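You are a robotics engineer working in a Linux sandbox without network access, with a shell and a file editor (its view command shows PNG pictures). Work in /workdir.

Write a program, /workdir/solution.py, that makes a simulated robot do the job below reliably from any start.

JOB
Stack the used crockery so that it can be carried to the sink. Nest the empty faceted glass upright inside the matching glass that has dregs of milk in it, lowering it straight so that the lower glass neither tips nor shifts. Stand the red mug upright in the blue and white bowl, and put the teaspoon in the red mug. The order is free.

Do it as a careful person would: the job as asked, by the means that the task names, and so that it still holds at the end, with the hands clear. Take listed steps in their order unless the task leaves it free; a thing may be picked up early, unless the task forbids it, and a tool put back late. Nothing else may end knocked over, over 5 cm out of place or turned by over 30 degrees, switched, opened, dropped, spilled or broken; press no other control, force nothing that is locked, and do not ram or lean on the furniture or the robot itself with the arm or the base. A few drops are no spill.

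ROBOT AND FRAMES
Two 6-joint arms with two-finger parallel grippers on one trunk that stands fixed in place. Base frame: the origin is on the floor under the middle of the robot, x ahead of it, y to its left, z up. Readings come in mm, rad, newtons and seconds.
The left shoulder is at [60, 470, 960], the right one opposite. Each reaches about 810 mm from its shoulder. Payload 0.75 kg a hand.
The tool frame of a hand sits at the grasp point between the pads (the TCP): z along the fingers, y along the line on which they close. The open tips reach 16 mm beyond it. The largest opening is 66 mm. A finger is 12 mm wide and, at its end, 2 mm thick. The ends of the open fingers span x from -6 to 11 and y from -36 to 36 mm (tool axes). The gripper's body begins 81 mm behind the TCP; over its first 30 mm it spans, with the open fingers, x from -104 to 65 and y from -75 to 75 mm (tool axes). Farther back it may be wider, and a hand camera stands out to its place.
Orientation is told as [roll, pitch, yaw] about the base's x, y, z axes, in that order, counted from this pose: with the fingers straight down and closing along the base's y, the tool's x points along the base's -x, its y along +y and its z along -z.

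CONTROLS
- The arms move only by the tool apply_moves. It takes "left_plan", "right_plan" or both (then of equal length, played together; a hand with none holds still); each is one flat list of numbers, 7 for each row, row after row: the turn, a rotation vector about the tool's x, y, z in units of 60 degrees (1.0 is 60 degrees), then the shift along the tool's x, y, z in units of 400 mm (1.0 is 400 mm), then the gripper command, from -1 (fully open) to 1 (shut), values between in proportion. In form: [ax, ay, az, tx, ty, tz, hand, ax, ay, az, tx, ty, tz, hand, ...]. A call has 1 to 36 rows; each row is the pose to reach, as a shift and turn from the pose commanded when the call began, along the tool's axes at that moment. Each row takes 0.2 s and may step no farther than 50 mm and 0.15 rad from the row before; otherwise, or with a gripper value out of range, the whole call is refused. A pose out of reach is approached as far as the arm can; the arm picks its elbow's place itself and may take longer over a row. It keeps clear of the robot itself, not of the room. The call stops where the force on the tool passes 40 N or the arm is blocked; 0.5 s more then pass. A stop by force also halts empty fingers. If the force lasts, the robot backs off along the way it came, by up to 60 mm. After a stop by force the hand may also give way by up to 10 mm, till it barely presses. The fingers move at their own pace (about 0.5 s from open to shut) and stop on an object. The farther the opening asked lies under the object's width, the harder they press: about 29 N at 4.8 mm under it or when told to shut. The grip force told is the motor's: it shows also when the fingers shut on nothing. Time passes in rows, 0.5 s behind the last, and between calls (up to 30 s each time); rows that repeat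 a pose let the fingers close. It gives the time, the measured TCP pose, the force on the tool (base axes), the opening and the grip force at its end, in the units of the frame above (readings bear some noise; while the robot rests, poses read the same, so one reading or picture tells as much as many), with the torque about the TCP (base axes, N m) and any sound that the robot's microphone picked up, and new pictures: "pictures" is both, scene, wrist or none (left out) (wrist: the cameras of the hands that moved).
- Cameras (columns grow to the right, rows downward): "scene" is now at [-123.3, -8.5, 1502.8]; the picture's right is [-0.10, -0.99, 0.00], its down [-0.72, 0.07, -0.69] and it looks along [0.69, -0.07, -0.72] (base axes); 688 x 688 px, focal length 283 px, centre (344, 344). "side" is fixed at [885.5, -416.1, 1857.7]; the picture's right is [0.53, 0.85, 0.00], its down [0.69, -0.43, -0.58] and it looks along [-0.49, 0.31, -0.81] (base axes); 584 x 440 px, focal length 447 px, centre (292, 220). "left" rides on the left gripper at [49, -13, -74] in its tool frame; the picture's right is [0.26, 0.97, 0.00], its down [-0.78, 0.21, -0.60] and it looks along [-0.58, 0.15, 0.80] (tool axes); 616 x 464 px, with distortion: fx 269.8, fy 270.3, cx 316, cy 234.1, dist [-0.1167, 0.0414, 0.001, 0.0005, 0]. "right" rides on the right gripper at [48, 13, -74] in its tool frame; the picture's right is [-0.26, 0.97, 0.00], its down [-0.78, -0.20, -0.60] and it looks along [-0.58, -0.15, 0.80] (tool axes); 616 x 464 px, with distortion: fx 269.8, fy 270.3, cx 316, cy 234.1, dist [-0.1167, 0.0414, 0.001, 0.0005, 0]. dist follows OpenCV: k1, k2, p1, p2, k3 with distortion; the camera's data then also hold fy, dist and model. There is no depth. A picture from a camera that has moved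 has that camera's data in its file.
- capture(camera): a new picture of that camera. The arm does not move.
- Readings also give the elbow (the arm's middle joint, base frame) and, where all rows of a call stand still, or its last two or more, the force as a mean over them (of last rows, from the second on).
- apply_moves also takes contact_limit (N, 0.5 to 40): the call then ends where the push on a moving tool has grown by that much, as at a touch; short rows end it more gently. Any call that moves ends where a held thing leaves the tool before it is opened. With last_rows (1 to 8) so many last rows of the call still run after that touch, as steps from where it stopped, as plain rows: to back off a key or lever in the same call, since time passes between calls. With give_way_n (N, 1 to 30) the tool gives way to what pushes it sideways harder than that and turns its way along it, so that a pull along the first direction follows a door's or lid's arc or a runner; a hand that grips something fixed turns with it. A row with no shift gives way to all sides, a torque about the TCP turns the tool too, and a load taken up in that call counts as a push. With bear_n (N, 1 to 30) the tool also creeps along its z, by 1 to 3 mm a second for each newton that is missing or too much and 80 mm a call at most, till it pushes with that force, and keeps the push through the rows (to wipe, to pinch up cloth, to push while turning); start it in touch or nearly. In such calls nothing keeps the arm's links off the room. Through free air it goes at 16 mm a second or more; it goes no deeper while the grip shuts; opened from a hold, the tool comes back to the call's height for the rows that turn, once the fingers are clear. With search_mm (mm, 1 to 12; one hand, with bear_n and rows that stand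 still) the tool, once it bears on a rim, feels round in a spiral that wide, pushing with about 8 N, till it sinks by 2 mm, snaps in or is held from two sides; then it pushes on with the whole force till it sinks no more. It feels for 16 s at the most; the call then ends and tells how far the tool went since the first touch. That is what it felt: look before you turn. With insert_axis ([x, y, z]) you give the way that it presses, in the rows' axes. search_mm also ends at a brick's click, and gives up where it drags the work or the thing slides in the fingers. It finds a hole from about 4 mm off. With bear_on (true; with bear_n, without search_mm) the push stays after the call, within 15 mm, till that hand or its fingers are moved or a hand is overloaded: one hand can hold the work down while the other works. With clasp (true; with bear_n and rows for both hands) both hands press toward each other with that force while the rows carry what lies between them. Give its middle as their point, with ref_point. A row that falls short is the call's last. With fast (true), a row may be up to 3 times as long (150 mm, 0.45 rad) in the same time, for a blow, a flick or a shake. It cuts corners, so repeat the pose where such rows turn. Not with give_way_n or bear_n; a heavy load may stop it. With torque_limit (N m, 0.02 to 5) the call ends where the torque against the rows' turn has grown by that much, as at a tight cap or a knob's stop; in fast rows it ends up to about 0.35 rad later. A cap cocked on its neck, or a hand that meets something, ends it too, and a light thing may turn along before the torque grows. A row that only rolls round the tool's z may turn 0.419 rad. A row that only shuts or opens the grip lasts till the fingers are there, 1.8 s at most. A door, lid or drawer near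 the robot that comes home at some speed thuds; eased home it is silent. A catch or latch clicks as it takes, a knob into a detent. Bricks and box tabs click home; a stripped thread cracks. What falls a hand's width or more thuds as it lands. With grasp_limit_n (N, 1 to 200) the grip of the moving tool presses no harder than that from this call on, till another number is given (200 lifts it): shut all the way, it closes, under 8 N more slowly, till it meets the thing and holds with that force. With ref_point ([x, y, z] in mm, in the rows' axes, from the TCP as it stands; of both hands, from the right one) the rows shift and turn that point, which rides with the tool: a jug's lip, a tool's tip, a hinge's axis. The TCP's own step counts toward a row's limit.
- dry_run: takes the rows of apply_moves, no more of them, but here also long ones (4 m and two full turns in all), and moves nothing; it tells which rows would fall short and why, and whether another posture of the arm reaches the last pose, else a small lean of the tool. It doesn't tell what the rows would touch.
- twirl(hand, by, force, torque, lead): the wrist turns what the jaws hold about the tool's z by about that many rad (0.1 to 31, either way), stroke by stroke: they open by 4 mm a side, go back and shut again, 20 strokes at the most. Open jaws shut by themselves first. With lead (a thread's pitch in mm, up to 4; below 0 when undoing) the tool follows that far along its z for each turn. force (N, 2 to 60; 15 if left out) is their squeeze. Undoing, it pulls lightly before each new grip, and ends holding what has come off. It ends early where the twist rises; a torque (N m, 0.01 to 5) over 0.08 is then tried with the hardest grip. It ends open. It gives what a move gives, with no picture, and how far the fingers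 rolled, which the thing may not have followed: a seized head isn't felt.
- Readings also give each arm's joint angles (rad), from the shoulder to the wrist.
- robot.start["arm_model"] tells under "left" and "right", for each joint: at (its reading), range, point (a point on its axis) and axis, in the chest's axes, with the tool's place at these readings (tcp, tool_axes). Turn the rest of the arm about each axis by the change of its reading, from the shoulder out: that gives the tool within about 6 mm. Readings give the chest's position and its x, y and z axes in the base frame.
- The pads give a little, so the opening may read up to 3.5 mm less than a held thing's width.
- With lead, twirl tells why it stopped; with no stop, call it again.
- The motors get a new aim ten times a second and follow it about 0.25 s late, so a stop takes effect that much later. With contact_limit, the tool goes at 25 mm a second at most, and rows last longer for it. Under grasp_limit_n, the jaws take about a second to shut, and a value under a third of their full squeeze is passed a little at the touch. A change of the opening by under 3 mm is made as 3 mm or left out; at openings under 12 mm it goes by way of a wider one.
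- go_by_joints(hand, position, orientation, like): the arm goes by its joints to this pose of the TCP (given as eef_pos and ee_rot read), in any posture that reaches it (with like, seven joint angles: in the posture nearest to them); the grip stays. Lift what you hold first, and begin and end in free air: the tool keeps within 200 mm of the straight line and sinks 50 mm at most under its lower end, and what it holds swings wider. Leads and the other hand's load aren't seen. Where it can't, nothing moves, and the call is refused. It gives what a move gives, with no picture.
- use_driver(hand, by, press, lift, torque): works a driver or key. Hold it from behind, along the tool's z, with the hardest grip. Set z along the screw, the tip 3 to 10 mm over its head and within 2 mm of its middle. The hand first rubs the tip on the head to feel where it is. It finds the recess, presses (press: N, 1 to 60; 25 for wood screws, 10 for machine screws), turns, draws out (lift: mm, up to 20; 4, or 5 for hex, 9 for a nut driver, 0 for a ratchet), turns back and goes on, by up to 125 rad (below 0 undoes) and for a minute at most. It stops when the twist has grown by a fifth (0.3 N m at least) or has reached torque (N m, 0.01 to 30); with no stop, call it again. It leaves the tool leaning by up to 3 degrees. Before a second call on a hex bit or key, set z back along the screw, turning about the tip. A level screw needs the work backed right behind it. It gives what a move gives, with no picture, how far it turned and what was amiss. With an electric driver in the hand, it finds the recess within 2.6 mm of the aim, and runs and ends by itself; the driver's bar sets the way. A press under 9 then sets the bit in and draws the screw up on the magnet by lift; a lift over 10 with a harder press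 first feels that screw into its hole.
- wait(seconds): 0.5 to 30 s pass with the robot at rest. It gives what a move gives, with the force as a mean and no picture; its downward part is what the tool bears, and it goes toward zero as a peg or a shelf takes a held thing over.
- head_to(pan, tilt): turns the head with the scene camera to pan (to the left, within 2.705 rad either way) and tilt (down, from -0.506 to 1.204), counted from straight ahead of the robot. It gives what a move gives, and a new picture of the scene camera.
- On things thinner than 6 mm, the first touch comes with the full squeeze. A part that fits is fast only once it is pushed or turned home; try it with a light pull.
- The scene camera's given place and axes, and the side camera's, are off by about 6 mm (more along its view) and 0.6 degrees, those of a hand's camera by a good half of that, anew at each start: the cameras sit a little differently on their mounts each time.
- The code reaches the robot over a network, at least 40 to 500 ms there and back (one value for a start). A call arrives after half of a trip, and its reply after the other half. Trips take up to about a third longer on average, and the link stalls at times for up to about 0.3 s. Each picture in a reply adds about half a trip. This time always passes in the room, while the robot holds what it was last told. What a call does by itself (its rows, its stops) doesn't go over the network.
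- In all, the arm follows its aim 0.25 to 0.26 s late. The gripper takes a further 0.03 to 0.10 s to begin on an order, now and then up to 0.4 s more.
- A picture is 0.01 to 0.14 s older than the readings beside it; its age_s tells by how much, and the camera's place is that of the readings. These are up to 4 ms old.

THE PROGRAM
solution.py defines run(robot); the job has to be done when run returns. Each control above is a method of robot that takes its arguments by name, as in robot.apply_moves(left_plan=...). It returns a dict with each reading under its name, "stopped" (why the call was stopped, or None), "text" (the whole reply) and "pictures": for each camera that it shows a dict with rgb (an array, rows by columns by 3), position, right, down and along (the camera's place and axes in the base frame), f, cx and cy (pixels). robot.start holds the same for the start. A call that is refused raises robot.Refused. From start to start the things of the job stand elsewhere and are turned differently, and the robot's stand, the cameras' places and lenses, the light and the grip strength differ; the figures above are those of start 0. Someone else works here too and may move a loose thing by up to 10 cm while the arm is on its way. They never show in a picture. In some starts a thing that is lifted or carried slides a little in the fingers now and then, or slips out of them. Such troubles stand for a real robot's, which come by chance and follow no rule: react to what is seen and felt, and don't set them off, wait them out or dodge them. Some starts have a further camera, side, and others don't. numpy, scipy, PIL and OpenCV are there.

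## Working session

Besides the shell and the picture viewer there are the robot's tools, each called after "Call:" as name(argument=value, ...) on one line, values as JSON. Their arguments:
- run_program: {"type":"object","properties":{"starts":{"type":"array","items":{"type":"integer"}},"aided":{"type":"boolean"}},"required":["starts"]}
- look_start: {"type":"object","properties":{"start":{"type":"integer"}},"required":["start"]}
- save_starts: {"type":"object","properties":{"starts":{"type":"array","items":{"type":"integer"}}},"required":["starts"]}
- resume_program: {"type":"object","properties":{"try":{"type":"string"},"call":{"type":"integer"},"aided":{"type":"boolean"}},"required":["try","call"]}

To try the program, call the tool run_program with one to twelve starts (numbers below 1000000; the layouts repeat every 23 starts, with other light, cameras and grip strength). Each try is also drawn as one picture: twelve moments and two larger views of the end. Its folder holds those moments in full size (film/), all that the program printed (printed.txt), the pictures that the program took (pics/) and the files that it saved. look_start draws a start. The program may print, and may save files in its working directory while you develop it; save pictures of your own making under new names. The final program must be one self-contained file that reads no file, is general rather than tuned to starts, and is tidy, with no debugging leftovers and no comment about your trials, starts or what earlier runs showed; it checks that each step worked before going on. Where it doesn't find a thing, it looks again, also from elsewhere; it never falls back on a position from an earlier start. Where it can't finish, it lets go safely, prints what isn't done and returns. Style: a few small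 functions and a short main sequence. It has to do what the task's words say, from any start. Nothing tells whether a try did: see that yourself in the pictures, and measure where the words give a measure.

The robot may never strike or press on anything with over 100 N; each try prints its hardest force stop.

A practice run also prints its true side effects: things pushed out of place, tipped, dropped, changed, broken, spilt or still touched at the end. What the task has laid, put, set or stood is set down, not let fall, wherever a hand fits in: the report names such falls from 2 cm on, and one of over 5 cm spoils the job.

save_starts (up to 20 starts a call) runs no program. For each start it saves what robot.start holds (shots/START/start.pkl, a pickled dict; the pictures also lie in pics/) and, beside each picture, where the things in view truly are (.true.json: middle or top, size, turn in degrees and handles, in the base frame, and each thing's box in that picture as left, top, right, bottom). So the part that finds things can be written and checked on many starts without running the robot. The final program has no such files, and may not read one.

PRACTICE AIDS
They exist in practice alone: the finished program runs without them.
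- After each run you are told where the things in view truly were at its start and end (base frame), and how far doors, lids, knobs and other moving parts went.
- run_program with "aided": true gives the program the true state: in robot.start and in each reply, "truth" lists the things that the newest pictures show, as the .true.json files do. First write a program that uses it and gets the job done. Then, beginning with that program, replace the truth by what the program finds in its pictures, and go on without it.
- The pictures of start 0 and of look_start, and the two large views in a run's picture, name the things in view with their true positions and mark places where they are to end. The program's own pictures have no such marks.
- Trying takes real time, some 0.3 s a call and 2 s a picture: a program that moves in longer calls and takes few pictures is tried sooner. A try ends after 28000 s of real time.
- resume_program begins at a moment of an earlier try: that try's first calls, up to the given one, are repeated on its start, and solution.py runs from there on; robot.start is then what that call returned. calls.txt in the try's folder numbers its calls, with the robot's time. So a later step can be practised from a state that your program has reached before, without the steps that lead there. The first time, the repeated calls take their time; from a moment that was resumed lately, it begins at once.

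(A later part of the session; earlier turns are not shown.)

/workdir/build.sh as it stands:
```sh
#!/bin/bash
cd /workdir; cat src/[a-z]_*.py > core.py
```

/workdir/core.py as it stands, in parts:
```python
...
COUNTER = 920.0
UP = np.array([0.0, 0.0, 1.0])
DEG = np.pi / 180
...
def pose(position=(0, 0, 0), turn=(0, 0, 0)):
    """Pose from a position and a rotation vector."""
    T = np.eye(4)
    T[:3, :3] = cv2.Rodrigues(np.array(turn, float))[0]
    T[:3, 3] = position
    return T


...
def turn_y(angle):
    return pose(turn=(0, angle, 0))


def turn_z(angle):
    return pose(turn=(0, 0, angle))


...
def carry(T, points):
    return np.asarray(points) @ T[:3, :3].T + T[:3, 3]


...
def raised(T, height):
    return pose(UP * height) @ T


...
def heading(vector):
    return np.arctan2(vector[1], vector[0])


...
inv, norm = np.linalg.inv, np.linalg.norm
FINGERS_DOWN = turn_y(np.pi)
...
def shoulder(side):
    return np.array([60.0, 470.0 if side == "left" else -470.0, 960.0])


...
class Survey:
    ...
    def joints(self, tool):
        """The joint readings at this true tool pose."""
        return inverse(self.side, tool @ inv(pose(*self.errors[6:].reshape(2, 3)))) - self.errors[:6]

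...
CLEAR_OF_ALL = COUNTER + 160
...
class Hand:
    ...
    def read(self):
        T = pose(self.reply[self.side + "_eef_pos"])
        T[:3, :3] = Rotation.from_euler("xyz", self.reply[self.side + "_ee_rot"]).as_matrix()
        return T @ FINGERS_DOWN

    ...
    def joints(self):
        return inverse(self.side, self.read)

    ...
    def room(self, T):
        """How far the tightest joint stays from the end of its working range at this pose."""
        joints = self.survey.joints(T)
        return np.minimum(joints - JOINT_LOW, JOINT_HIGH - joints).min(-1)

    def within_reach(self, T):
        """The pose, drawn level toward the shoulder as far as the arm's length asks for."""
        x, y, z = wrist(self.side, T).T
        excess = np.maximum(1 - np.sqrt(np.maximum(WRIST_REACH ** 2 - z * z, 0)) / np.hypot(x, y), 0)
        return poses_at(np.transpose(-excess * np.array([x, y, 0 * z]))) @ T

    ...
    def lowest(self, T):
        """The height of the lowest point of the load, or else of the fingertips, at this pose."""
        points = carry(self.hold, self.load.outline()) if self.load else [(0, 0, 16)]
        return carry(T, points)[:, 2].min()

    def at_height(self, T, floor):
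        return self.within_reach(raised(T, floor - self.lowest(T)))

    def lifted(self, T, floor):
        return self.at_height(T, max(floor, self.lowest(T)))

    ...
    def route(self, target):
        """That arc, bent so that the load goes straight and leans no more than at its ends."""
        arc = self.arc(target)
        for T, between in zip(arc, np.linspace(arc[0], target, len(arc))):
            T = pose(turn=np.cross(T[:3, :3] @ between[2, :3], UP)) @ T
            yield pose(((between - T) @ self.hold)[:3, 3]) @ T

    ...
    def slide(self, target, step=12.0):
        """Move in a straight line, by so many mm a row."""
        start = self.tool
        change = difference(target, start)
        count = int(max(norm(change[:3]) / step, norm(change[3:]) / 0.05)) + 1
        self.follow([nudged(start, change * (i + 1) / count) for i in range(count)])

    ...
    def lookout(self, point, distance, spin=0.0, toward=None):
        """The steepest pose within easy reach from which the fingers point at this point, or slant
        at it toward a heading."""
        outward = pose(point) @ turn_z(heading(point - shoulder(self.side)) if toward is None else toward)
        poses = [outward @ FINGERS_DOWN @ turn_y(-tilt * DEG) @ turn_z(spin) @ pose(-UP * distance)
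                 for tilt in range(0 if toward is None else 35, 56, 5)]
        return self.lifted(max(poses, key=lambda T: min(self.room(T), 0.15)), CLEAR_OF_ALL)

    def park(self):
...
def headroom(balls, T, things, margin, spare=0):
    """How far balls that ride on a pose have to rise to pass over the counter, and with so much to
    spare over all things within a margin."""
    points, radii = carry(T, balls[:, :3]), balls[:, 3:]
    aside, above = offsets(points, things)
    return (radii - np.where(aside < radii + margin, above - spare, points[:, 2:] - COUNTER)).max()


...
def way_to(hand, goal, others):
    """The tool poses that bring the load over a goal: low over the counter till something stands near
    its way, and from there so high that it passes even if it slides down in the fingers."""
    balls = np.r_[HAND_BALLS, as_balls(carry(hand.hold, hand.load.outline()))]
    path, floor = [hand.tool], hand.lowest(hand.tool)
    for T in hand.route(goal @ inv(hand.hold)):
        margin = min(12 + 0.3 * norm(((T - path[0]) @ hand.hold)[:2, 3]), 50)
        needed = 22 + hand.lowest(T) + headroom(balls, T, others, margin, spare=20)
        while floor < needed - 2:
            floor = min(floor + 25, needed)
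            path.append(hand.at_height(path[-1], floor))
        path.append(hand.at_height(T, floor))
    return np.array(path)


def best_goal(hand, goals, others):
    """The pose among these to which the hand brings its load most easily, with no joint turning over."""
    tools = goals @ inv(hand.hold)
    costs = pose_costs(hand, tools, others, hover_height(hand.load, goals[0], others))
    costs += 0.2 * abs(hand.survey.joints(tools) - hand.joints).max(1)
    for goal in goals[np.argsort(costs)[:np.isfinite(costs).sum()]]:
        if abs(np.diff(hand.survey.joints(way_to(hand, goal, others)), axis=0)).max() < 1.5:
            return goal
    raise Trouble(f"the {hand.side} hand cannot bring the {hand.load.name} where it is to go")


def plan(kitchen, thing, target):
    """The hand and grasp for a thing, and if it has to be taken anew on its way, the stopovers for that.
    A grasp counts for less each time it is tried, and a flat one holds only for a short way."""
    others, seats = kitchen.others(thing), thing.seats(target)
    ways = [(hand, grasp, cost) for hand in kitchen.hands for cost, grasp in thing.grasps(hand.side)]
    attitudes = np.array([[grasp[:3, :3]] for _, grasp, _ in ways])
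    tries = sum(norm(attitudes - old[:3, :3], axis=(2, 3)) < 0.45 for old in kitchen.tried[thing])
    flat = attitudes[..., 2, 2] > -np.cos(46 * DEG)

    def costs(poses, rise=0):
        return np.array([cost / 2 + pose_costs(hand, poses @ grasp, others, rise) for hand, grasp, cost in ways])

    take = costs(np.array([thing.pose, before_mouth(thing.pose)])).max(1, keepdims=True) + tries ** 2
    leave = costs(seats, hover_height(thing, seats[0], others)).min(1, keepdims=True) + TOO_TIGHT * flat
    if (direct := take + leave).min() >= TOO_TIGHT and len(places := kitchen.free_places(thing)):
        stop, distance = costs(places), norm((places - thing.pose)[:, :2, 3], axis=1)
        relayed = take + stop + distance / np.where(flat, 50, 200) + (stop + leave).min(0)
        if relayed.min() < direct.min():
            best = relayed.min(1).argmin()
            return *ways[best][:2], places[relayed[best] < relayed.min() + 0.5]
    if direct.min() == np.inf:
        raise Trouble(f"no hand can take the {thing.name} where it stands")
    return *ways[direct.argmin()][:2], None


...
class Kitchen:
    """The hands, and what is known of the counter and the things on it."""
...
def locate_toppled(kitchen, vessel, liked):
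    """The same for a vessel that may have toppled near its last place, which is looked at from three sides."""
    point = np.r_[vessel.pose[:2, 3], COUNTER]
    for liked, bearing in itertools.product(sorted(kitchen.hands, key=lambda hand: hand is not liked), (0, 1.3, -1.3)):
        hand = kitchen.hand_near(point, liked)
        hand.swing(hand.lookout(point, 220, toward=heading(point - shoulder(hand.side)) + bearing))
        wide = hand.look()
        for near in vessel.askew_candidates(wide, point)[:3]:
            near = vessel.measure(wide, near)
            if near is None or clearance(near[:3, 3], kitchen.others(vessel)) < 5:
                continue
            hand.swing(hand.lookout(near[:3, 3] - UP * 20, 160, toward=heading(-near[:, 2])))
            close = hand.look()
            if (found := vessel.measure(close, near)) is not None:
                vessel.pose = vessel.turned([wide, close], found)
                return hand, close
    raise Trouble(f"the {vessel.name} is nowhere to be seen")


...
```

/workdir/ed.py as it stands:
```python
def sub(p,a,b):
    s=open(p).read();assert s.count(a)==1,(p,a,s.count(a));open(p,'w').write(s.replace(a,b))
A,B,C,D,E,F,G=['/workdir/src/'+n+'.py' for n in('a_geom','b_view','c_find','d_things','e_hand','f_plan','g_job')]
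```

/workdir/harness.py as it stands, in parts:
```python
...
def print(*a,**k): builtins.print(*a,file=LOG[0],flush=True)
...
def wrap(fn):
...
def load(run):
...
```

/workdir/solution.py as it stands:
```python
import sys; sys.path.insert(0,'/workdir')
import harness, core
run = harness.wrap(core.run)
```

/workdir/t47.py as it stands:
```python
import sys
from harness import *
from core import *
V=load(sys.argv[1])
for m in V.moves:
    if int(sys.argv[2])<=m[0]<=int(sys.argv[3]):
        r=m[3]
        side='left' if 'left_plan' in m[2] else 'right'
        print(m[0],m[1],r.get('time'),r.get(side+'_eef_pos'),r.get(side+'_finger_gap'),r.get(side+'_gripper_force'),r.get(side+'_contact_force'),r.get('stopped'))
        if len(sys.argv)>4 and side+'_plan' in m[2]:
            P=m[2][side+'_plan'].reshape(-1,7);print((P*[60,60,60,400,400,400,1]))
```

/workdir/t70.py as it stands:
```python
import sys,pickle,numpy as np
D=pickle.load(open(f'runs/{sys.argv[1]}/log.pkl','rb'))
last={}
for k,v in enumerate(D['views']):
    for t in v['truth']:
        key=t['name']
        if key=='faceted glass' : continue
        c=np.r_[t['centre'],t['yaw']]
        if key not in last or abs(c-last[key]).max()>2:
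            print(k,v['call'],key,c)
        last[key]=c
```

```bash
cd /workdir && cat > p9.py <<'E'
from ed import *
sub(F,'''    for T in hand.route(goal @ inv(hand.hold)):
        margin''','''    for T in hand.route(goal @ inv(hand.hold)):
        reached = hand.at_height(T, floor)
        margin''')
sub(F,'''        margin = min(12 + 0.3 * norm(((T - path[0]) @ hand.hold)[:2, 3]), 50)
        needed = 22 + hand.lowest(T) + headroom(balls, T, others, margin, spare=20)
''','''        margin = min(12 + 0.3 * norm(((reached - path[0]) @ hand.hold)[:2, 3]), 50)
        needed = 22 + floor + headroom(balls, reached, others, margin, spare=20)
''')
sub(F,'''        relayed = take + stop + distance / np.where(flat, 50, 200) + (stop + leave).min(0)
''','''        turning = np.array([hand.turning(thing.pose @ grasp, places @ grasp) for hand, grasp, _ in ways])
        relayed = take + stop + (distance + 40 * turning) / np.where(flat, 50, 200) + (stop + leave).min(0)
''')
sub(F,"costs += 0.2 * abs(hand.survey.joints(tools) - hand.joints).max(1)","costs += 0.2 * hand.turning(hand.tool, tools)")
sub(E,'''    def within_reach(self, T):''','''    def turning(self, start, end):
        """The most that any joint turns between these poses."""
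        return abs(self.survey.joints(end) - self.survey.joints(start)).max(-1)

    def within_reach(self, T):''')
sub(F,'''        if abs(np.diff(hand.survey.joints(way_to(hand, goal, others)), axis=0)).max() < 1.5:
''','''        way = way_to(hand, goal, others)
        if hand.turning(way[:-1], way[1:]).max() < 1.5:
''')
E
python p9.py && ./build.sh && cat t14.py && timeout 550 python t14.py 0 7 15 22
```

```text
from harness import *
from core import *
from t12 import truth
import time
class R: pass
def things():
    return dict(bowl=Vessel('bowl',(BOWL_RIM,),(68,),tint=BLUE),mug=Vessel('red mug',(MUG_RIM,MUG_FLOOR),(95,109),tint=RED,handle=True,pinch=27,depth=14),milk=Vessel('glass with milk',(GLASS_RIM,GLASS_LEDGE),(90,),milk=True),glass=Vessel('empty glass',(GLASS_RIM,GLASS_LEDGE,GLASS_FLOOR),(90,117),pinch=21,depth=-3,lying=78),spoon=Spoon())
def setup(s):
    r=R();r.start=pickle.load(open(f'shots/{s}/start.pkl','rb'));T=truth(s)
    K=things();k=Kitchen.__new__(Kitchen);k.things=list(K.values());k.tried={t:[] for t in k.things};k.edge=find_edge(View(r.start['pictures']['scene']));k.hands=[Hand(r,x,k.edge) for x in('left','right')]
    for n,t in K.items():
        c=centre(T[n]);c[2]=920+t.height;t.pose=pose(c)@turn_z(T[n]['yaw']*DEG if n in('mug','spoon') else 0)
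    return k,K
def put_at(h,T):
    T=T@FINGERS_DOWN;h.reply={**h.reply,h.side+'_eef_pos':T[:3,3],h.side+'_ee_rot':Rotation.from_matrix(T[:3,:3]).as_euler('xyz')}
if __name__=='__main__':
  for s in (map(int,sys.argv[1:]) if sys.argv[1:] else range(23)):
    k,K=setup(s);t0=time.time();out=[]
    for a,b in(('glass','milk'),('mug','bowl'),('spoon','mug')):
        th=K[a];oth=k.others(th)
        for n in range(4):
            try: h,g,stop=plan(k,th,K[b])
            except Trouble as e: out.append(f'{a} NONE');th.pose=th.seats(K[b])[0];break
            G=th.pose@g;put_at(h,raised(G,15));h.load,h.hold=th,inv(g);goal=best_goal(h,th.seats(K[b]) if stop is None else stop,oth);E=goal@g;h.load=None
            out.append(f'{a} {h.side[0]} t{np.arcsin(G[2,0])/DEG:.0f}{"/%.0f neck"%(np.arcsin(G[2,1])/DEG) if a=="spoon" and carry(g,(3.5,0,16))[0]>-20 else " x%.0f"%carry(g,(3.5,0,16))[0] if a=="spoon" else ""} e{h.survey.joints(G)[2]:.1f}>{h.survey.joints(raised(E,hover_height(th,goal,oth)))[2]:.1f} c{pose_costs(h,G[None],oth)[0]:.1f}>{pose_costs(h,E[None],oth)[0]:.1f}'+(f' RELAY{goal[:2,3].round()}' if stop is not None else ''));th.pose=goal
            if stop is None: break
    print(s,int(k.edge),' | '.join(out),round(time.time()-t0,1))
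0 387 glass r t20 e1.1>1.2 c0.7>0.0 | mug r t40 e1.0>1.0 c1.4>0.8 RELAY[517.   0.] | mug l t40 e1.0>1.7 c0.8>0.0 | spoon r t-40 x-30 e1.2>0.9 c0.3>2.2 RELAY[517.   0.] | spoon l t-40 x-30 e0.9>1.4 c2.2>0.2 4.4
7 387 glass r t10 e1.1>1.4 c0.7>0.0 | mug r t50 e1.1>1.0 c0.7>0.7 RELAY[517.  40.] | mug l t30 e1.0>1.5 c1.3>0.0 | spoon r t25 x-30 e1.4>1.2 c0.0>0.2 RELAY[437. -80.] | spoon l t-40 x-30 e1.0>1.4 c0.9>0.2 4.1
15 387 glass r t30 e1.5>1.1 c0.0>0.3 | mug l t50 e1.0>1.1 c1.1>0.7 RELAY[557.  40.] | mug l t40 e1.0>1.8 c0.7>0.0 | spoon l t5/15 neck e1.0>1.0 c0.8>1.6 RELAY[517. 120.] | spoon l t-35 x-30 e1.5>1.7 c0.1>0.3 4.4
22 264 glass r t-0 e1.8>1.6 c0.0>0.0 | mug r t20 e1.1>1.1 c0.7>0.7 RELAY[434. -40.] | mug l t40 e1.1>1.6 c0.7>0.0 | spoon r t-10 x-30 e1.7>1.0 c0.0>1.9 2.7
```

```bash
cd /workdir && for r in 018_start92 018_start96 016_start1; do echo == $r; grep -E "STOP|Trouble" runs/$r/log.txt | head -7 | cut -c1-100; done; python t70.py 018_start92 | grep mug | grep -v "9[05]5\."|tail -5; python t70.py 018_start96 | grep mug | grep -v "8[05]5\."|tail -4;  python t47.py 018_start92 172 178;  python t47.py 018_start96 122 128; python t47.py 016_start1 43 49
```

```text
== 018_start92
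   STOP 101 stopped in row 5 (left hand): the held thing left the tool; the commanded pose is now th
Trouble: the red mug is not between the fingers.
   STOP 142 stopped in row 36 (left hand): the held thing left the tool; the commanded pose is now t
Trouble: the red mug is not between the fingers.
Trouble: the red mug does not show in the hand.
   STOP 172 stopped in row 6 (left hand): the held thing left the tool; the commanded pose is now th
Trouble: the red mug is not between the fingers.
== 018_start96
   STOP 93 stopped in row 10 (left hand): the held thing left the tool; the commanded pose is now th
Trouble: the red mug is not between the fingers.
   STOP 122 stopped in row 14 (left hand): the held thing left the tool; the commanded pose is now t
Trouble: the red mug is not between the fingers.
Trouble: the red mug is nowhere to be seen.
Trouble: the red mug is nowhere to be seen.
Trouble: the red mug is nowhere to be seen.
== 016_start1
   STOP 43 stopped in row 15 (right hand): the held thing left the tool; the commanded pose is now t
Trouble: the empty glass is not between the fingers.
Trouble: the empty glass is nowhere to be seen.
Trouble: the empty glass is nowhere to be seen.
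Trouble: the empty glass is nowhere to be seen.
Trouble: the empty glass is nowhere to be seen.
Trouble: the empty glass is nowhere to be seen.
22 108 mug [530. -21. 967.  67.]
28 141 mug [527. -26. 969.  62.]
29 148 mug [465. 231. 979.  36.]
35 171 mug [461. 246. 989.  50.]
36 178 mug [471. 238. 979.  79.]
21 92 mug [397.  10. 974. -65.]
22 99 mug [417.  73. 967. -34.]
28 121 mug [413.  78. 974. -28.]
29 128 mug [418. 179. 951. -69.]
172 apply_moves 355.6 [411.9, 233.9, 1118.2] 0.0 16.5 [-2.1, 0.9, -1.0] stopped in row 6 (left hand): the held thing left the tool; the commanded pose is now the measured one
173 apply_moves 357.3 [411.9, 233.9, 1118.3] 28.1 0.0 [-4.5, 3.5, -4.5] None
174 apply_moves 359.7 [410.0, 234.3, 1145.6] 28.1 0.1 [-17.2, 9.5, -15.3] None
175 apply_moves 361.1 [409.8, 234.4, 1145.8] 28.1 0.0 [-10.0, 5.8, -10.0] None
176 apply_moves 362.8 [410.0, 234.4, 1146.0] 66.0 0.0 [-10.4, 5.5, -8.7] None
177 apply_moves 368.1 [406.5, 255.8, 1187.0] 66.0 0.0 [16.2, -9.4, 15.2] None
178 capture None None None None None None
122 apply_moves 230.7 [365.3, 170.7, 1109.7] 0.0 22.3 [8.1, -6.4, 9.8] stopped in row 14 (left hand): the held thing left the tool; the commanded pose is now the measured one
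123 apply_moves 232.2 [365.0, 170.9, 1109.3] 28.1 0.0 [1.1, -0.2, -0.4] None
124 apply_moves 234.5 [363.6, 172.1, 1135.5] 28.1 0.1 [-12.6, 11.9, -13.0] None
125 apply_moves 235.8 [363.2, 172.4, 1135.7] 28.1 0.0 [-11.5, 10.4, -12.5] None
126 apply_moves 237.3 [364.3, 171.5, 1136.1] 65.9 0.0 [0.2, -1.4, 3.7] None
127 apply_moves 243.8 [387.1, 356.1, 1188.2] 65.9 0.0 [-0.7, -1.1, -11.1] None
128 capture None None None None None None
43 apply_moves 84.2 [389.8, -191.5, 1136.2] 0.0 16.8 [8.9, 7.1, 10.5] stopped in row 15 (right hand): the held thing left the tool; the commanded pose is now the measured one
44 apply_moves 86.0 [390.1, -191.8, 1135.7] 28.1 0.1 [-6.8, -5.0, -7.7] None
45 apply_moves 88.3 [386.7, -193.7, 1166.2] 28.1 0.1 [-17.1, -12.6, -16.2] None
46 apply_moves 89.5 [380.6, -198.0, 1168.7] 28.1 0.1 [20.3, 13.5, 15.6] None
47 apply_moves 91.8 [381.0, -198.6, 1168.7] 65.9 0.2 [-10.1, -8.2, -12.2] None
48 apply_moves 97.3 [414.9, -320.7, 1202.5] 65.9 0.0 [11.9, 6.2, 9.0] None
49 capture None None None None None None
```

```bash
cd /workdir && cat > dev_resume.py <<'E'
import sys; sys.path.insert(0,'/workdir')
import harness, core
from core import *
def job(robot):
    start = dict(robot.wait(seconds=0.5))
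    start['pictures'] = {s: robot.capture(camera=s)['pictures'][s] for s in ('left', 'right')}
    robot.start = start
    side = min(('left', 'right'), key=lambda s: start[s + '_eef_pos'][2])
    name = 'red mug' if side == 'left' else 'empty glass'
    bearings = Kitchen.get_bearings
    def get_bearings(k):
        for h in k.hands: h.slide(raised(h.tool, 40))
        r = bearings(k)
        t = next(t for t in k.things if t.name == name)
        t.pose = pose((*start[side + '_eef_pos'][:2], COUNTER + t.height)); harness.print('LOST', name, t.pose[:3, 3])
        return r
    Kitchen.get_bearings = get_bearings
    core.run(robot)
run = harness.wrap(job)
E
cp dev_resume.py solution.py
```

```text
(no output)
```

Call:
resume_program(try="018_start92", call=176, aided=true)

```text
start 92: the program ran to its end; ended at 3774 s after 855 calls; force stops 0; side effects: mug tipped; mug was dropped, not set down; mug was let fall 5 cm into its place; picture: runs/024_start92/film.png
truly, at the start (base frame, mm): faceted glass middle [527.0, -132.0, 965.0], turned 124.0 degrees; faceted glass middle [541.0, -402.0, 965.0], turned -56.0 degrees; mug middle [542.0, 7.0, 967.0], turned 81.0 degrees; cereal bowl middle [455.0, 228.0, 954.0], turned 135.0 degrees; teaspoon middle [418.0, 30.0, 927.0], turned 98.0 degrees; black probe middle [645.0, 377.0, 926.0], turned -90.0 degrees; red probe middle [670.0, 377.0, 926.0], turned -90.0 degrees; cross-head screwdriver middle [650.0, -220.0, 934.0], turned 86.0 degrees
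truly, at the end (base frame, mm): faceted glass middle [539.0, -401.0, 997.0], turned 108.0 degrees; faceted glass middle [540.0, -401.0, 965.0], turned -53.0 degrees; mug middle [471.0, 238.0, 979.0], turned 79.0 degrees; cereal bowl middle [462.0, 235.0, 954.0], turned 137.0 degrees; teaspoon middle [418.0, 30.0, 927.0], turned 98.0 degrees; black probe middle [645.0, 377.0, 926.0], turned -90.0 degrees
truly, parts that move: multimeter dial turns from -90 (shut) to 90 (open) degrees: 0 at the start, 0 to 0 on the way, 0 at the end; tool drawer slides from 0 (shut) to 420 (open) mm: 0 at the start, 0 to 0 on the way, 0 at the end
c86 Trouble: the red mug is nowhere to be seen.
c148 Trouble: the red mug is nowhere to be seen.
c210 Trouble: the red mug is nowhere to be seen.
c272 Trouble: the red mug is nowhere to be seen.
c334 Trouble: the red mug is nowhere to be seen.
c396 Trouble: the red mug is nowhere to be seen.
c458 Trouble: the red mug is nowhere to be seen.
c458 Not done: the red mug is not in the bowl.
c516 Trouble: the red mug is nowhere to be seen.
c563 Trouble: the red mug does not stand upright.
c621 Trouble: the red mug is nowhere to be seen.
c679 Trouble: the red mug is nowhere to be seen.
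c737 Trouble: the red mug is nowhere to be seen.
c795 Trouble: the red mug is nowhere to be seen.
c853 Trouble: the red mug is nowhere to be seen.
c853 Not done: the teaspoon is not in the red mug.
```

Call:
resume_program(try="018_start96", call=126, aided=true)

```text
start 96: the program ran to its end; ended at 3348 s after 823 calls; force stops 0; side effects: mug tipped; picture: runs/025_start96/film.png
truly, at the start (base frame, mm): faceted glass middle [348.0, -135.0, 965.0], turned -56.0 degrees; faceted glass middle [443.0, -378.0, 965.0], turned 24.0 degrees; mug middle [399.0, 5.0, 967.0], turned -72.0 degrees; cereal bowl middle [403.0, 349.0, 954.0], turned 119.0 degrees; teaspoon middle [298.0, 128.0, 927.0], turned -99.0 degrees; black probe middle [545.0, 478.0, 926.0], turned -90.0 degrees; red probe middle [570.0, 478.0, 926.0], turned -90.0 degrees; hob screw middle [590.0, -460.0, 928.0], turned -90.0 degrees; hob screw middle [586.0, -550.0, 923.0], turned -87.0 degrees; hob screw middle [612.0, -518.0, 923.0], turned 47.0 degrees; plug fuse middle [619.0, 455.0, 923.0], turned -82.0 degrees; black test lead middle [584.0, 635.0, 923.0]; red test lead middle [608.0, 595.0, 923.0]; blanking cap middle [620.0, -330.0, 944.0], turned -90.0 degrees; gas union middle [620.0, -330.0, 935.0], turned -90.0 degrees; insulating tape middle [600.0, -680.0, 929.0], turned -90.0 degrees
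truly, at the end (base frame, mm): faceted glass middle [443.0, -378.0, 997.0], turned -97.0 degrees; faceted glass middle [443.0, -378.0, 965.0], turned 25.0 degrees; mug middle [418.0, 179.0, 951.0], turned -69.0 degrees; cereal bowl middle [403.0, 349.0, 954.0], turned 119.0 degrees; teaspoon middle [298.0, 128.0, 927.0], turned -99.0 degrees; black probe middle [545.0, 478.0, 926.0], turned -90.0 degrees; red probe middle [570.0, 478.0, 926.0], turned -90.0 degrees; hob screw middle [590.0, -460.0, 928.0], turned -90.0 degrees; hob screw middle [586.0, -550.0, 923.0], turned -87.0 degrees; hob screw middle [612.0, -518.0, 923.0], turned 47.0 degrees; black test lead middle [584.0, 635.0, 923.0]; red test lead middle [608.0, 595.0, 923.0]; blanking cap middle [620.0, -330.0, 944.0], turned -90.0 degrees; gas union middle [620.0, -330.0, 935.0], turned -90.0 degrees; spanner middle [595.0, 265.0, 923.0], turned -42.0 degrees; insulating tape middle [600.0, -680.0, 929.0], turned -90.0 degrees
truly, parts that move: tool drawer slides from 0 (shut) to 420 (open) mm: 0 at the start, 0 to 0 on the way, 0 at the end; multimeter dial turns from -90 (shut) to 90 (open) degrees: 0 at the start, 0 to 0 on the way, 0 at the end
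c84 Trouble: the red mug is nowhere to be seen.
c143 Trouble: the red mug is nowhere to be seen.
c201 Trouble: the red mug is nowhere to be seen.
c261 Trouble: the red mug is nowhere to be seen.
c319 Trouble: the red mug is nowhere to be seen.
c379 Trouble: the red mug is nowhere to be seen.
c437 Trouble: the red mug is nowhere to be seen.
c437 Not done: the red mug is not in the bowl.
c493 Trouble: the red mug is nowhere to be seen.
c548 Trouble: the red mug is nowhere to be seen.
c604 Trouble: the red mug is nowhere to be seen.
c658 Trouble: the red mug is nowhere to be seen.
c714 Trouble: the red mug is nowhere to be seen.
c768 Trouble: the red mug is nowhere to be seen.
c822 Trouble: the red mug is nowhere to be seen.
c822 Not done: the teaspoon is not in the red mug.
```

Call:
resume_program(try="016_start1", call=47, aided=true)

```text
start 1: the program ran to its end; ended at 755 s after 328 calls; force stops 0; side effects: none; picture: runs/026_start1/film.png
truly, at the start (base frame, mm): faceted glass middle [385.0, -42.0, 965.0], turned 0.0 degrees; faceted glass middle [464.0, -300.0, 965.0], turned -175.0 degrees; mug middle [415.0, 207.0, 967.0], turned -90.0 degrees; cereal bowl middle [304.0, 398.0, 954.0], turned 148.0 degrees; teaspoon middle [267.0, 196.0, 927.0], turned -129.0 degrees; hob screw middle [536.0, -500.0, 923.0], turned -87.0 degrees; hob screw middle [540.0, -410.0, 928.0], turned -90.0 degrees; hob screw middle [562.0, -468.0, 923.0], turned 47.0 degrees; insulating tape middle [550.0, -630.0, 929.0], turned -90.0 degrees; spanner middle [525.0, 160.0, 924.0], turned -107.0 degrees; blanking cap middle [570.0, -280.0, 944.0], turned -90.0 degrees; gas union middle [570.0, -280.0, 935.0], turned -90.0 degrees; spanner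 middle [545.0, 315.0, 923.0], turned -42.0 degrees; tool drawer middle [465.0, -431.0, 774.0], slid to 0.0 (shut 0.0, open 420.0); hob screw middle [654.0, -430.0, 932.0], turned -90.0 degrees; screw dish middle [670.0, -430.0, 933.0], turned -90.0 degrees
truly, at the end (base frame, mm): faceted glass middle [464.0, -299.0, 997.0], turned 177.0 degrees; faceted glass middle [464.0, -300.0, 965.0], turned -176.0 degrees; mug middle [305.0, 384.0, 980.0], turned -89.0 degrees; cereal bowl middle [304.0, 398.0, 954.0], turned 148.0 degrees; teaspoon middle [320.0, 423.0, 1001.0], turned -114.0 degrees; black probe middle [495.0, 528.0, 926.0], turned -90.0 degrees; red probe middle [520.0, 528.0, 926.0], turned -90.0 degrees; hob screw middle [536.0, -500.0, 923.0], turned -87.0 degrees; hob screw middle [540.0, -410.0, 928.0], turned -90.0 degrees; hob screw middle [562.0, -468.0, 923.0], turned 47.0 degrees; plug fuse middle [569.0, 505.0, 923.0], turned -82.0 degrees; insulating tape middle [550.0, -630.0, 929.0], turned -90.0 degrees; spanner middle [545.0, 315.0, 923.0], turned -42.0 degrees; red test lead middle [558.0, 645.0, 923.0]; black test lead middle [534.0, 685.0, 923.0]; blanking cap middle [570.0, -280.0, 944.0], turned -90.0 degrees
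truly, parts that move: tool drawer slides from 0 (shut) to 420 (open) mm: 0 at the start, 0 to 0 on the way, 0 at the end
c188 Trouble: the teaspoon is not between the fingers.
c221 Trouble: the teaspoon is not between the fingers.
c254 Trouble: the teaspoon is not between the fingers.
c269 Trouble: the teaspoon is no longer where it was.
```

```bash
cd /workdir && for r in 024_start92 025_start96; do echo == $r; sed -n '/LOST/,/Trouble/p' runs/$r/log.txt | sed 's/  */ /g' | cut -c1-150 | (head -1; tail -22); done; cat t69.py
```

```text
== 024_start92
LOST red mug [ 410.1 234.5 1015. ]
== 025_start96
LOST red mug [ 364.4 171.6 1015. ]
from harness import *
from core import *
ims=[]
for a in sys.argv[1:]:
    r,ks=a.split(':');V=load(r)
    for k in map(int,ks.split(',')):
        v=V[k];im=np.clip(v.rgb*1.2,0,255).astype(np.uint8)
        for n,name,j,near,T in V.calls:
            if j==k and T is not None:
                for u in v.pixels(carry(T,spokes(24)*40)): cv2.circle(im,tuple(np.clip(u,-99,999).astype(int)),2,(0,255,0),-1)
        ims.append(label(im,r[-2:]+' '+str(k)));print(k,v.camera[:3,3])
sheet(ims,size=(540,406))
```

```bash
cd /workdir && for r in 024_start92 025_start96; do echo == $r; sed -n '/LOST/,/Trouble/p' runs/$r/log.txt | sed 's/  */ /g' | cut -c1-150 | tail -20; done
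```

```text
== 024_start92
 v26 c69 red mug: a=0.53 None | err [-157.8 41.5 -67.4] true yaw 79.0 tilt 48
 v26 c69 red mug: a=0.62 None | err [-160.2 39.5 -66.6] true yaw 79.0 tilt 48
 v26 c69 red mug: a=0.41 None | err [-76.9 61.8 -0.1] true yaw 79.0 tilt 48
 v27 c72 red mug: a=0.48 None | err [-81.8 -20.5 -6.4] true yaw 79.0 tilt 48
 v27 c72 red mug: a=0.36 None | err [-77.2 -18.3 0.3] true yaw 79.0 tilt 48
 v27 c72 red mug: a=0.43 None | err [-77.2 -16.3 0.6] true yaw 79.0 tilt 48
 v28 c75 red mug: a=0.33 None | err [-67.3 92.9 -13. ] true yaw 79.0 tilt 48
 v28 c75 red mug: a=0.33 None | err [-84.8 119.7 -67.4] true yaw 79.0 tilt 48
 v28 c75 red mug: a=0.23 None | err [-115.3 -15.2 -20.3] true yaw 79.0 tilt 48
 v29 c78 red mug: a=0.30 None | err [ 20.3 57.7 -64.9] true yaw 79.0 tilt 48
 v29 c78 red mug: a=0.50 None | err [-167.2 42.7 -66.2] true yaw 79.0 tilt 48
 v29 c78 red mug: a=0.53 None | err [-165.8 10.8 -67.6] true yaw 79.0 tilt 48
 v30 c81 red mug: a=0.41 None | err [-76.5 -15.8 -5.8] true yaw 79.0 tilt 48
 v30 c81 red mug: a=0.41 None | err [-77.3 -14.9 -3.1] true yaw 79.0 tilt 48
 v30 c81 red mug: a=0.41 None | err [-80.3 -20.5 1.1] true yaw 79.0 tilt 48
 v31 c84 red mug: a=0.74 [ 500.4 224.7 1016.5] yaw -0 tilt 47.4 d [ 1.1 -3. -2.4] | err [ 33. 5.3 -10. ] true yaw 79.0 tilt 48
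 v32 c86 red mug: a=0.60 None | err [ 33. 5.3 -10. ] true yaw 79.0 tilt 48
 v31 c86 red mug: a=0.30 None | err [-112.3 -5.5 -15.9] true yaw 79.0 tilt 48
 v31 c86 red mug: a=0.32 None | err [-84.8 119.6 -67.4] true yaw 79.0 tilt 48
Trouble: the red mug is nowhere to be seen.
== 025_start96
 v25 c67 red mug: a=0.28 None | err [ 57.3 240.8 16.5] true yaw -69.0 tilt 89
 v26 c69 red mug: a=0.34 None | err [-5.1 23. 26.5] true yaw -69.0 tilt 89
 v26 c69 red mug: a=0.25 None | err [-3.4 26.1 26.6] true yaw -69.0 tilt 89
 v26 c69 red mug: a=0.33 None | err [-188.3 -47. -38.6] true yaw -69.0 tilt 89
 v27 c72 red mug: a=0.58 None | err [-35.9 -24.1 -38.4] true yaw -69.0 tilt 89
 v27 c72 red mug: a=0.60 None | err [-34.2 -22.9 -41.4] true yaw -69.0 tilt 89
 v27 c72 red mug: a=0.53 None | err [-39.2 -13.7 -39.3] true yaw -69.0 tilt 89
 v28 c75 red mug: a=0.37 None | err [-65.1 -72.3 10.6] true yaw -69.0 tilt 89
 v28 c75 red mug: a=0.29 None | err [-63.7 -47.4 13.1] true yaw -69.0 tilt 89
 v28 c75 red mug: a=0.60 None | err [-12.2 76.8 -41.6] true yaw -69.0 tilt 89
 v29 c78 red mug: a=0.37 None | err [-7. 25.6 25.3] true yaw -69.0 tilt 89
 v29 c78 red mug: a=0.35 None | err [-9.4 27.1 26.5] true yaw -69.0 tilt 89
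 v29 c78 red mug: a=0.50 None | err [-191.6 -27.8 -39.5] true yaw -69.0 tilt 89
 v30 c81 red mug: a=0.62 None | err [-33. -20.3 -42.3] true yaw -69.0 tilt 89
 v30 c81 red mug: a=0.59 None | err [-36.9 -13.8 -40.3] true yaw -69.0 tilt 89
 v30 c81 red mug: a=0.45 None | err [-178.1 -56.5 -38.4] true yaw -69.0 tilt 89
 v31 c84 red mug: a=0.27 None | err [-65.1 -74.9 10.6] true yaw -69.0 tilt 89
 v31 c84 red mug: a=0.24 None | err [-67.8 29. 8.5] true yaw -69.0 tilt 89
 v31 c84 red mug: a=0.56 None | err [-11. 80.5 -43.2] true yaw -69.0 tilt 89
Trouble: the red mug is nowhere to be seen.
```

```bash
cd /workdir && python t69.py 024_start92:26,28,31,32,30,27 025_start96:26,27,28,29,30,31
```

```text
26 [ 236.8  337.2 1133.4]
28 [ 464.3  432.6 1135.6]
31 [ 463.6  431.6 1136. ]
32 [ 492.1  306.9 1152.9]
30 [ 262.2   94.2 1130.7]
27 [ 262.9   92.7 1131.9]
26 [ 207.7  307.7 1135.2]
27 [ 186.9   54.2 1134.2]
28 [ 454.5  362.  1135. ]
29 [ 206.1  307.7 1131.8]
30 [ 189.4   56.1 1133.8]
31 [ 454.2  362.9 1135. ]
```

View /workdir/v/a.png

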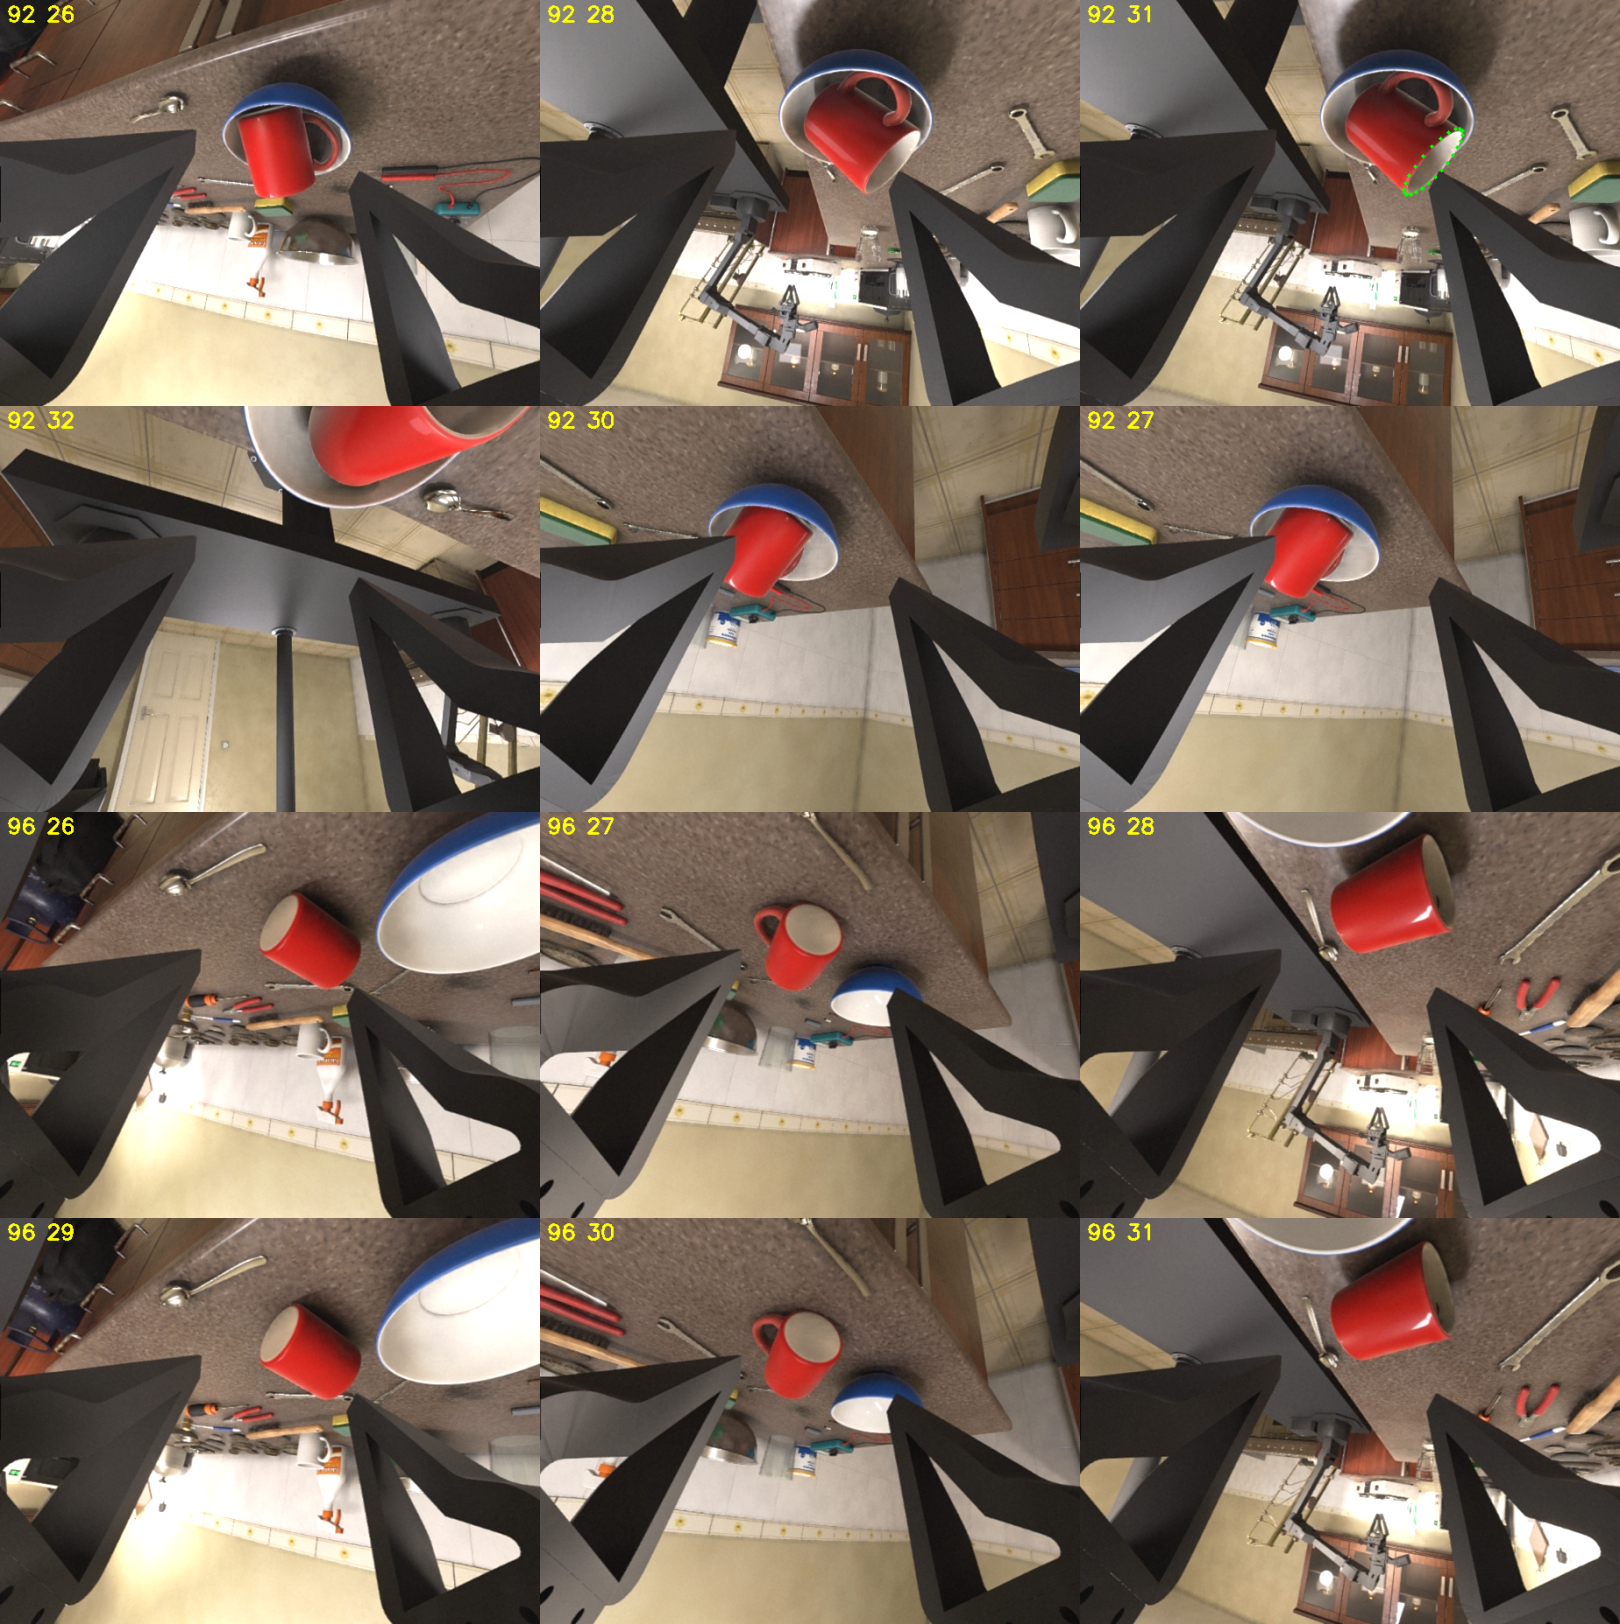

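```bash
cd /workdir && cat > p10.py <<'E'
from ed import *
sub(E,'''        """The steepest pose within easy reach from which the fingers point at this point, or slant
        at it toward a heading."""
        outward = pose(point) @ turn_z(heading(point - shoulder(self.side)) if toward is None else toward)
        poses = [outward @ FINGERS_DOWN @ turn_y(-tilt * DEG) @ turn_z(spin) @ pose(-UP * distance)
                 for tilt in range(0 if toward is None else 35, 56, 5)]
        return self.lifted(max(poses, key=lambda T: min(self.room(T), 0.15)), CLEAR_OF_ALL)
''','''        """The steepest pose within easy reach from which the fingers point at this point; given a
        heading, one that slants toward that, if the arm can take it."""
        def easiest(bearing, least_tilt):
            return max((pose(point) @ turn_z(bearing) @ FINGERS_DOWN @ turn_y(-tilt * DEG) @ turn_z(spin)
                        @ pose(-UP * distance) for tilt in range(least_tilt, 56, 5)),
                       key=lambda T: min(self.room(T), 0.15))

        if toward is None or self.room(best := easiest(toward, 35)) < -0.15:
            best = easiest(heading(point - shoulder(self.side)), 0)
        return self.lifted(best, CLEAR_OF_ALL)
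''')
sub(G,'''    """The same for a vessel that may have toppled near its last place, which is looked at from three sides."""''',
'''    """The same for a vessel that may have toppled near its last place, which is looked at from all sides."""''')
sub(G,'''    for liked, bearing in itertools.product(sorted(kitchen.hands, key=lambda hand: hand is not liked), (0, 1.3, -1.3)):
''','''    hands = sorted(kitchen.hands, key=lambda hand: hand is not liked)
    for liked, bearing in itertools.product(hands, (0, 1.3, -1.3, np.pi)):
''')
E
python p10.py && ./build.sh
```

```text
(no output)
```

Call:
resume_program(try="018_start92", call=176, aided=true)

```text
start 92: the program ran to its end; ended at 1023 s after 262 calls; force stops 0; side effects: mug was dropped, not set down; mug was let fall 5 cm into its place; picture: runs/027_start92/film.png
truly, at the start (base frame, mm): faceted glass middle [527.0, -132.0, 965.0], turned 124.0 degrees; faceted glass middle [541.0, -402.0, 965.0], turned -56.0 degrees; mug middle [542.0, 7.0, 967.0], turned 81.0 degrees; cereal bowl middle [455.0, 228.0, 954.0], turned 135.0 degrees; teaspoon middle [418.0, 30.0, 927.0], turned 98.0 degrees; black probe middle [645.0, 377.0, 926.0], turned -90.0 degrees; red probe middle [670.0, 377.0, 926.0], turned -90.0 degrees; cross-head screwdriver middle [650.0, -220.0, 934.0], turned 86.0 degrees
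truly, at the end (base frame, mm): faceted glass middle [539.0, -401.0, 997.0], turned 108.0 degrees; faceted glass middle [540.0, -401.0, 965.0], turned -53.0 degrees; mug middle [474.0, 238.0, 981.0], turned 41.0 degrees; cereal bowl middle [462.0, 231.0, 954.0], turned 137.0 degrees; teaspoon middle [460.0, 213.0, 996.0], turned 127.0 degrees; black probe middle [645.0, 377.0, 926.0], turned -90.0 degrees
truly, parts that move: multimeter dial turns from -90 (shut) to 90 (open) degrees: 0 at the start, 0 to 0 on the way, 0 at the end; tool drawer slides from 0 (shut) to 420 (open) mm: 0 at the start, 0 to 0 on the way, 0 at the end; crockery door turns from 0 (shut) to 100 (open) degrees: 0 at the start, 0 to 0 on the way, 0 at the end
```

```bash
cd /workdir && cat > t73.py <<'E'
import glob
from harness import *
from core import *
name=sys.argv[1]
tot=0
for run in [r.split('/')[1] for a in sys.argv[2:] for r in sorted(glob.glob(f'runs/{a}*/log.pkl'))]:
    D=pickle.load(open(f'runs/{run}/log.pkl','rb'));V=D['views'];prev=None
    for kind,n,k,near,T in D['calls']:
        if kind!='held' or name not in n: continue
        if prev and prev[0]==k-1 and prev[1] is not None and T is not None:
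            tot+=1
            g0=inv(prev[1])@V[k-1]['tool'];g1=inv(T)@V[k]['tool']
            t0,t1=carry(g0,(3.5,0,16)),carry(g1,(3.5,0,16))
            up0,up1=g0[2,:3],g1[2,:3];ang=np.degrees(np.arccos(min(1,up0@up1)))
            if abs(t1[2]-t0[2])>2 or ang>3: print(run,V[k]['call'],'tip',t0[2].round(1),'>',t1[2].round(1),'tilt',np.degrees(np.arcsin(up0[:2])).round(),np.degrees(np.arcsin(up1[:2])).round(),'gap',V[k-1]['gap'],V[k]['gap'])
        prev=(k,T)
print(tot)
E
python t73.py mug 016 017 018 022 023; python t73.py glass 016 017 018 022 023
```

```text
016_start1 336 tip -25.2 > -22.4 tilt [ 1. -2.] [ 1. -3.] gap 3.7 3.7
016_start65 137 tip -17.0 > -17.3 tilt [37. -1.] [29. -3.] gap 7.8 5.8
016_start7 122 tip -1.2 > -3.7 tilt [50.  0.] [40.  1.] gap 3.4 3.4
016_start7 124 tip -3.7 > -3.0 tilt [40.  1.] [34.  3.] gap 3.4 3.4
016_start7 126 tip -3.0 > 0.4 tilt [34.  3.] [31.  8.] gap 3.4 3.4
017_start69 143 tip -15.6 > -15.6 tilt [38. -1.] [27. -1.] gap 7.2 5.8
017_start83 125 tip -24.3 > -23.6 tilt [17. -3.] [ 8. -3.] gap 6.0 5.3
017_start84 115 tip -10.8 > -10.4 tilt [43. -1.] [40. -4.] gap 5.9 5.3
018_start88 102 tip -17.1 > -14.0 tilt [34. -6.] [26. -2.] gap 6.8 4.6
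018_start93 123 tip -27.5 > -22.1 tilt [ 0. -0.] [ 1. -1.] gap 3.7 3.7
022_start101 113 tip -23.6 > -3.6 tilt [27.  0.] [29.  3.] gap 7.2 3.4
022_start102 97 tip -25.6 > -28.7 tilt [18.  1.] [17. -4.] gap 6.0 4.8
022_start15 131 tip -8.7 > -11.0 tilt [47. -1.] [43. -1.] gap 5.8 5.4
022_start91 95 tip -22.0 > -19.5 tilt [28. -1.] [24. -2.] gap 7.3 6.5
022_start91 141 tip -23.7 > -24.4 tilt [28. -1.] [23. -2.] gap 6.8 6.2
022_start92 100 tip -6.5 > -8.7 tilt [52. -2.] [43. -5.] gap 7.7 7.2
022_start92 102 tip -8.7 > -13.3 tilt [43. -5.] [ 38. -10.] gap 7.2 7.2
023_start107 109 tip -11.2 > -11.9 tilt [43. -1.] [37.  0.] gap 5.7 5.1
023_start114 124 tip -23.8 > -25.0 tilt [18. -1.] [15. -1.] gap 5.7 5.3
023_start114 172 tip -18.7 > -19.0 tilt [35. -1.] [31. -2.] gap 7.2 6.5
023_start115 156 tip -20.8 > -20.8 tilt [32. -2.] [23. -2.] gap 8.1 5.3
82
016_start7 61 tip -19.4 > -23.0 tilt [10.  1.] [9. 1.] gap 4.0 3.6
017_start69 45 tip -19.6 > -15.3 tilt [20. -3.] [15. -1.] gap 3.2 2.4
017_start69 47 tip -15.3 > -16.1 tilt [15. -1.] [11. -1.] gap 2.4 2.4
017_start81 42 tip -22.6 > -8.9 tilt [18. -1.] [15. -5.] gap 3.5 2.9
017_start81 44 tip -8.9 > -14.6 tilt [15. -5.] [12.  1.] gap 2.9 2.9
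017_start81 90 tip -21.4 > -15.7 tilt [18. -1.] [11. -0.] gap 3.8 2.6
018_start96 42 tip -22.9 > -16.7 tilt [-0. -1.] [-2. -0.] gap 2.9 2.5
022_start104 62 tip -18.3 > -12.9 tilt [20. -2.] [17. -3.] gap 4.5 4.1
022_start15 69 tip -19.0 > -21.0 tilt [29. -2.] [28. -2.] gap 4.8 4.8
023_start110 43 tip -21.3 > -15.8 tilt [10.  1.] [7. 0.] gap 3.1 2.3
023_start116 43 tip -13.6 > -20.3 tilt [11. -1.] [10. -0.] gap 2.6 2.6
66
```

```bash
cd /workdir && awk 'length>116{print FILENAME":"FNR": "length": "$0}' src/*.py; python - <<'E'
import ast,re,collections
s=open('core.py').read();t=ast.parse(s)
names=collections.Counter(re.findall(r'[A-Za-z_]\w*',s))
for n in ast.walk(t):
    if isinstance(n,(ast.FunctionDef,ast.ClassDef)):
        if names[n.name]<2: print('unused',n.name)
        if isinstance(n,ast.FunctionDef) and n.end_lineno-n.lineno>24: print('long',n.name,n.end_lineno-n.lineno)
for n in t.body:
    if isinstance(n,ast.Assign):
        for x in ast.walk(n.targets[0]):
            if isinstance(x,ast.Name) and names[x.id]<2: print('unused',x.id)
E
python -m pyflakes core.py 2>&1 | head; grep -n "#" core.py | grep -v "^.*# ----"
```

```text
src/c_find.py:146: 121:                 np.add.at(kernel, tuple(np.clip(np.rint(spots[:, :2].T / step).astype(int), -size, size) + size), weight)
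src/c_find.py:149: 126:     return peaks(np.max(scores, 0), poses_at(points[size:-size, size:-size]) @ turns(5)[np.argmax(scores, 0)], int(40 / step))
src/d_things.py:45: 122:             return (view.sample(carry(rim, wall), self.tint) > 1).any(0).mean() > 0.15 or self.ring.score(view, rim) > 0.9
src/d_things.py:124: 117:         return support[norm((points - self.pose[:3, 3])[..., :2], axis=-1) < 8].max() < max(support.max() - 13, -0.6)
src/d_things.py:208: 118:             yield (((lean - 25) / 30) ** 2 + 3 * (along < -40) if along else 4 + (lean / 40) ** 2 + (aside / 20) ** 2,
long match_grain 26
long put 27
unused __post_init__
python3.13: No module named pyflakes
672:        if gap < 5.3:  # Held on edge or by the neck, the handle does not show its end.
925:TOO_TIGHT = 10.0  # The cost of a pose that is taken only where there is no other way.
1219:    refind(view, target)  # The hand has since learnt better from where it took that view.
```

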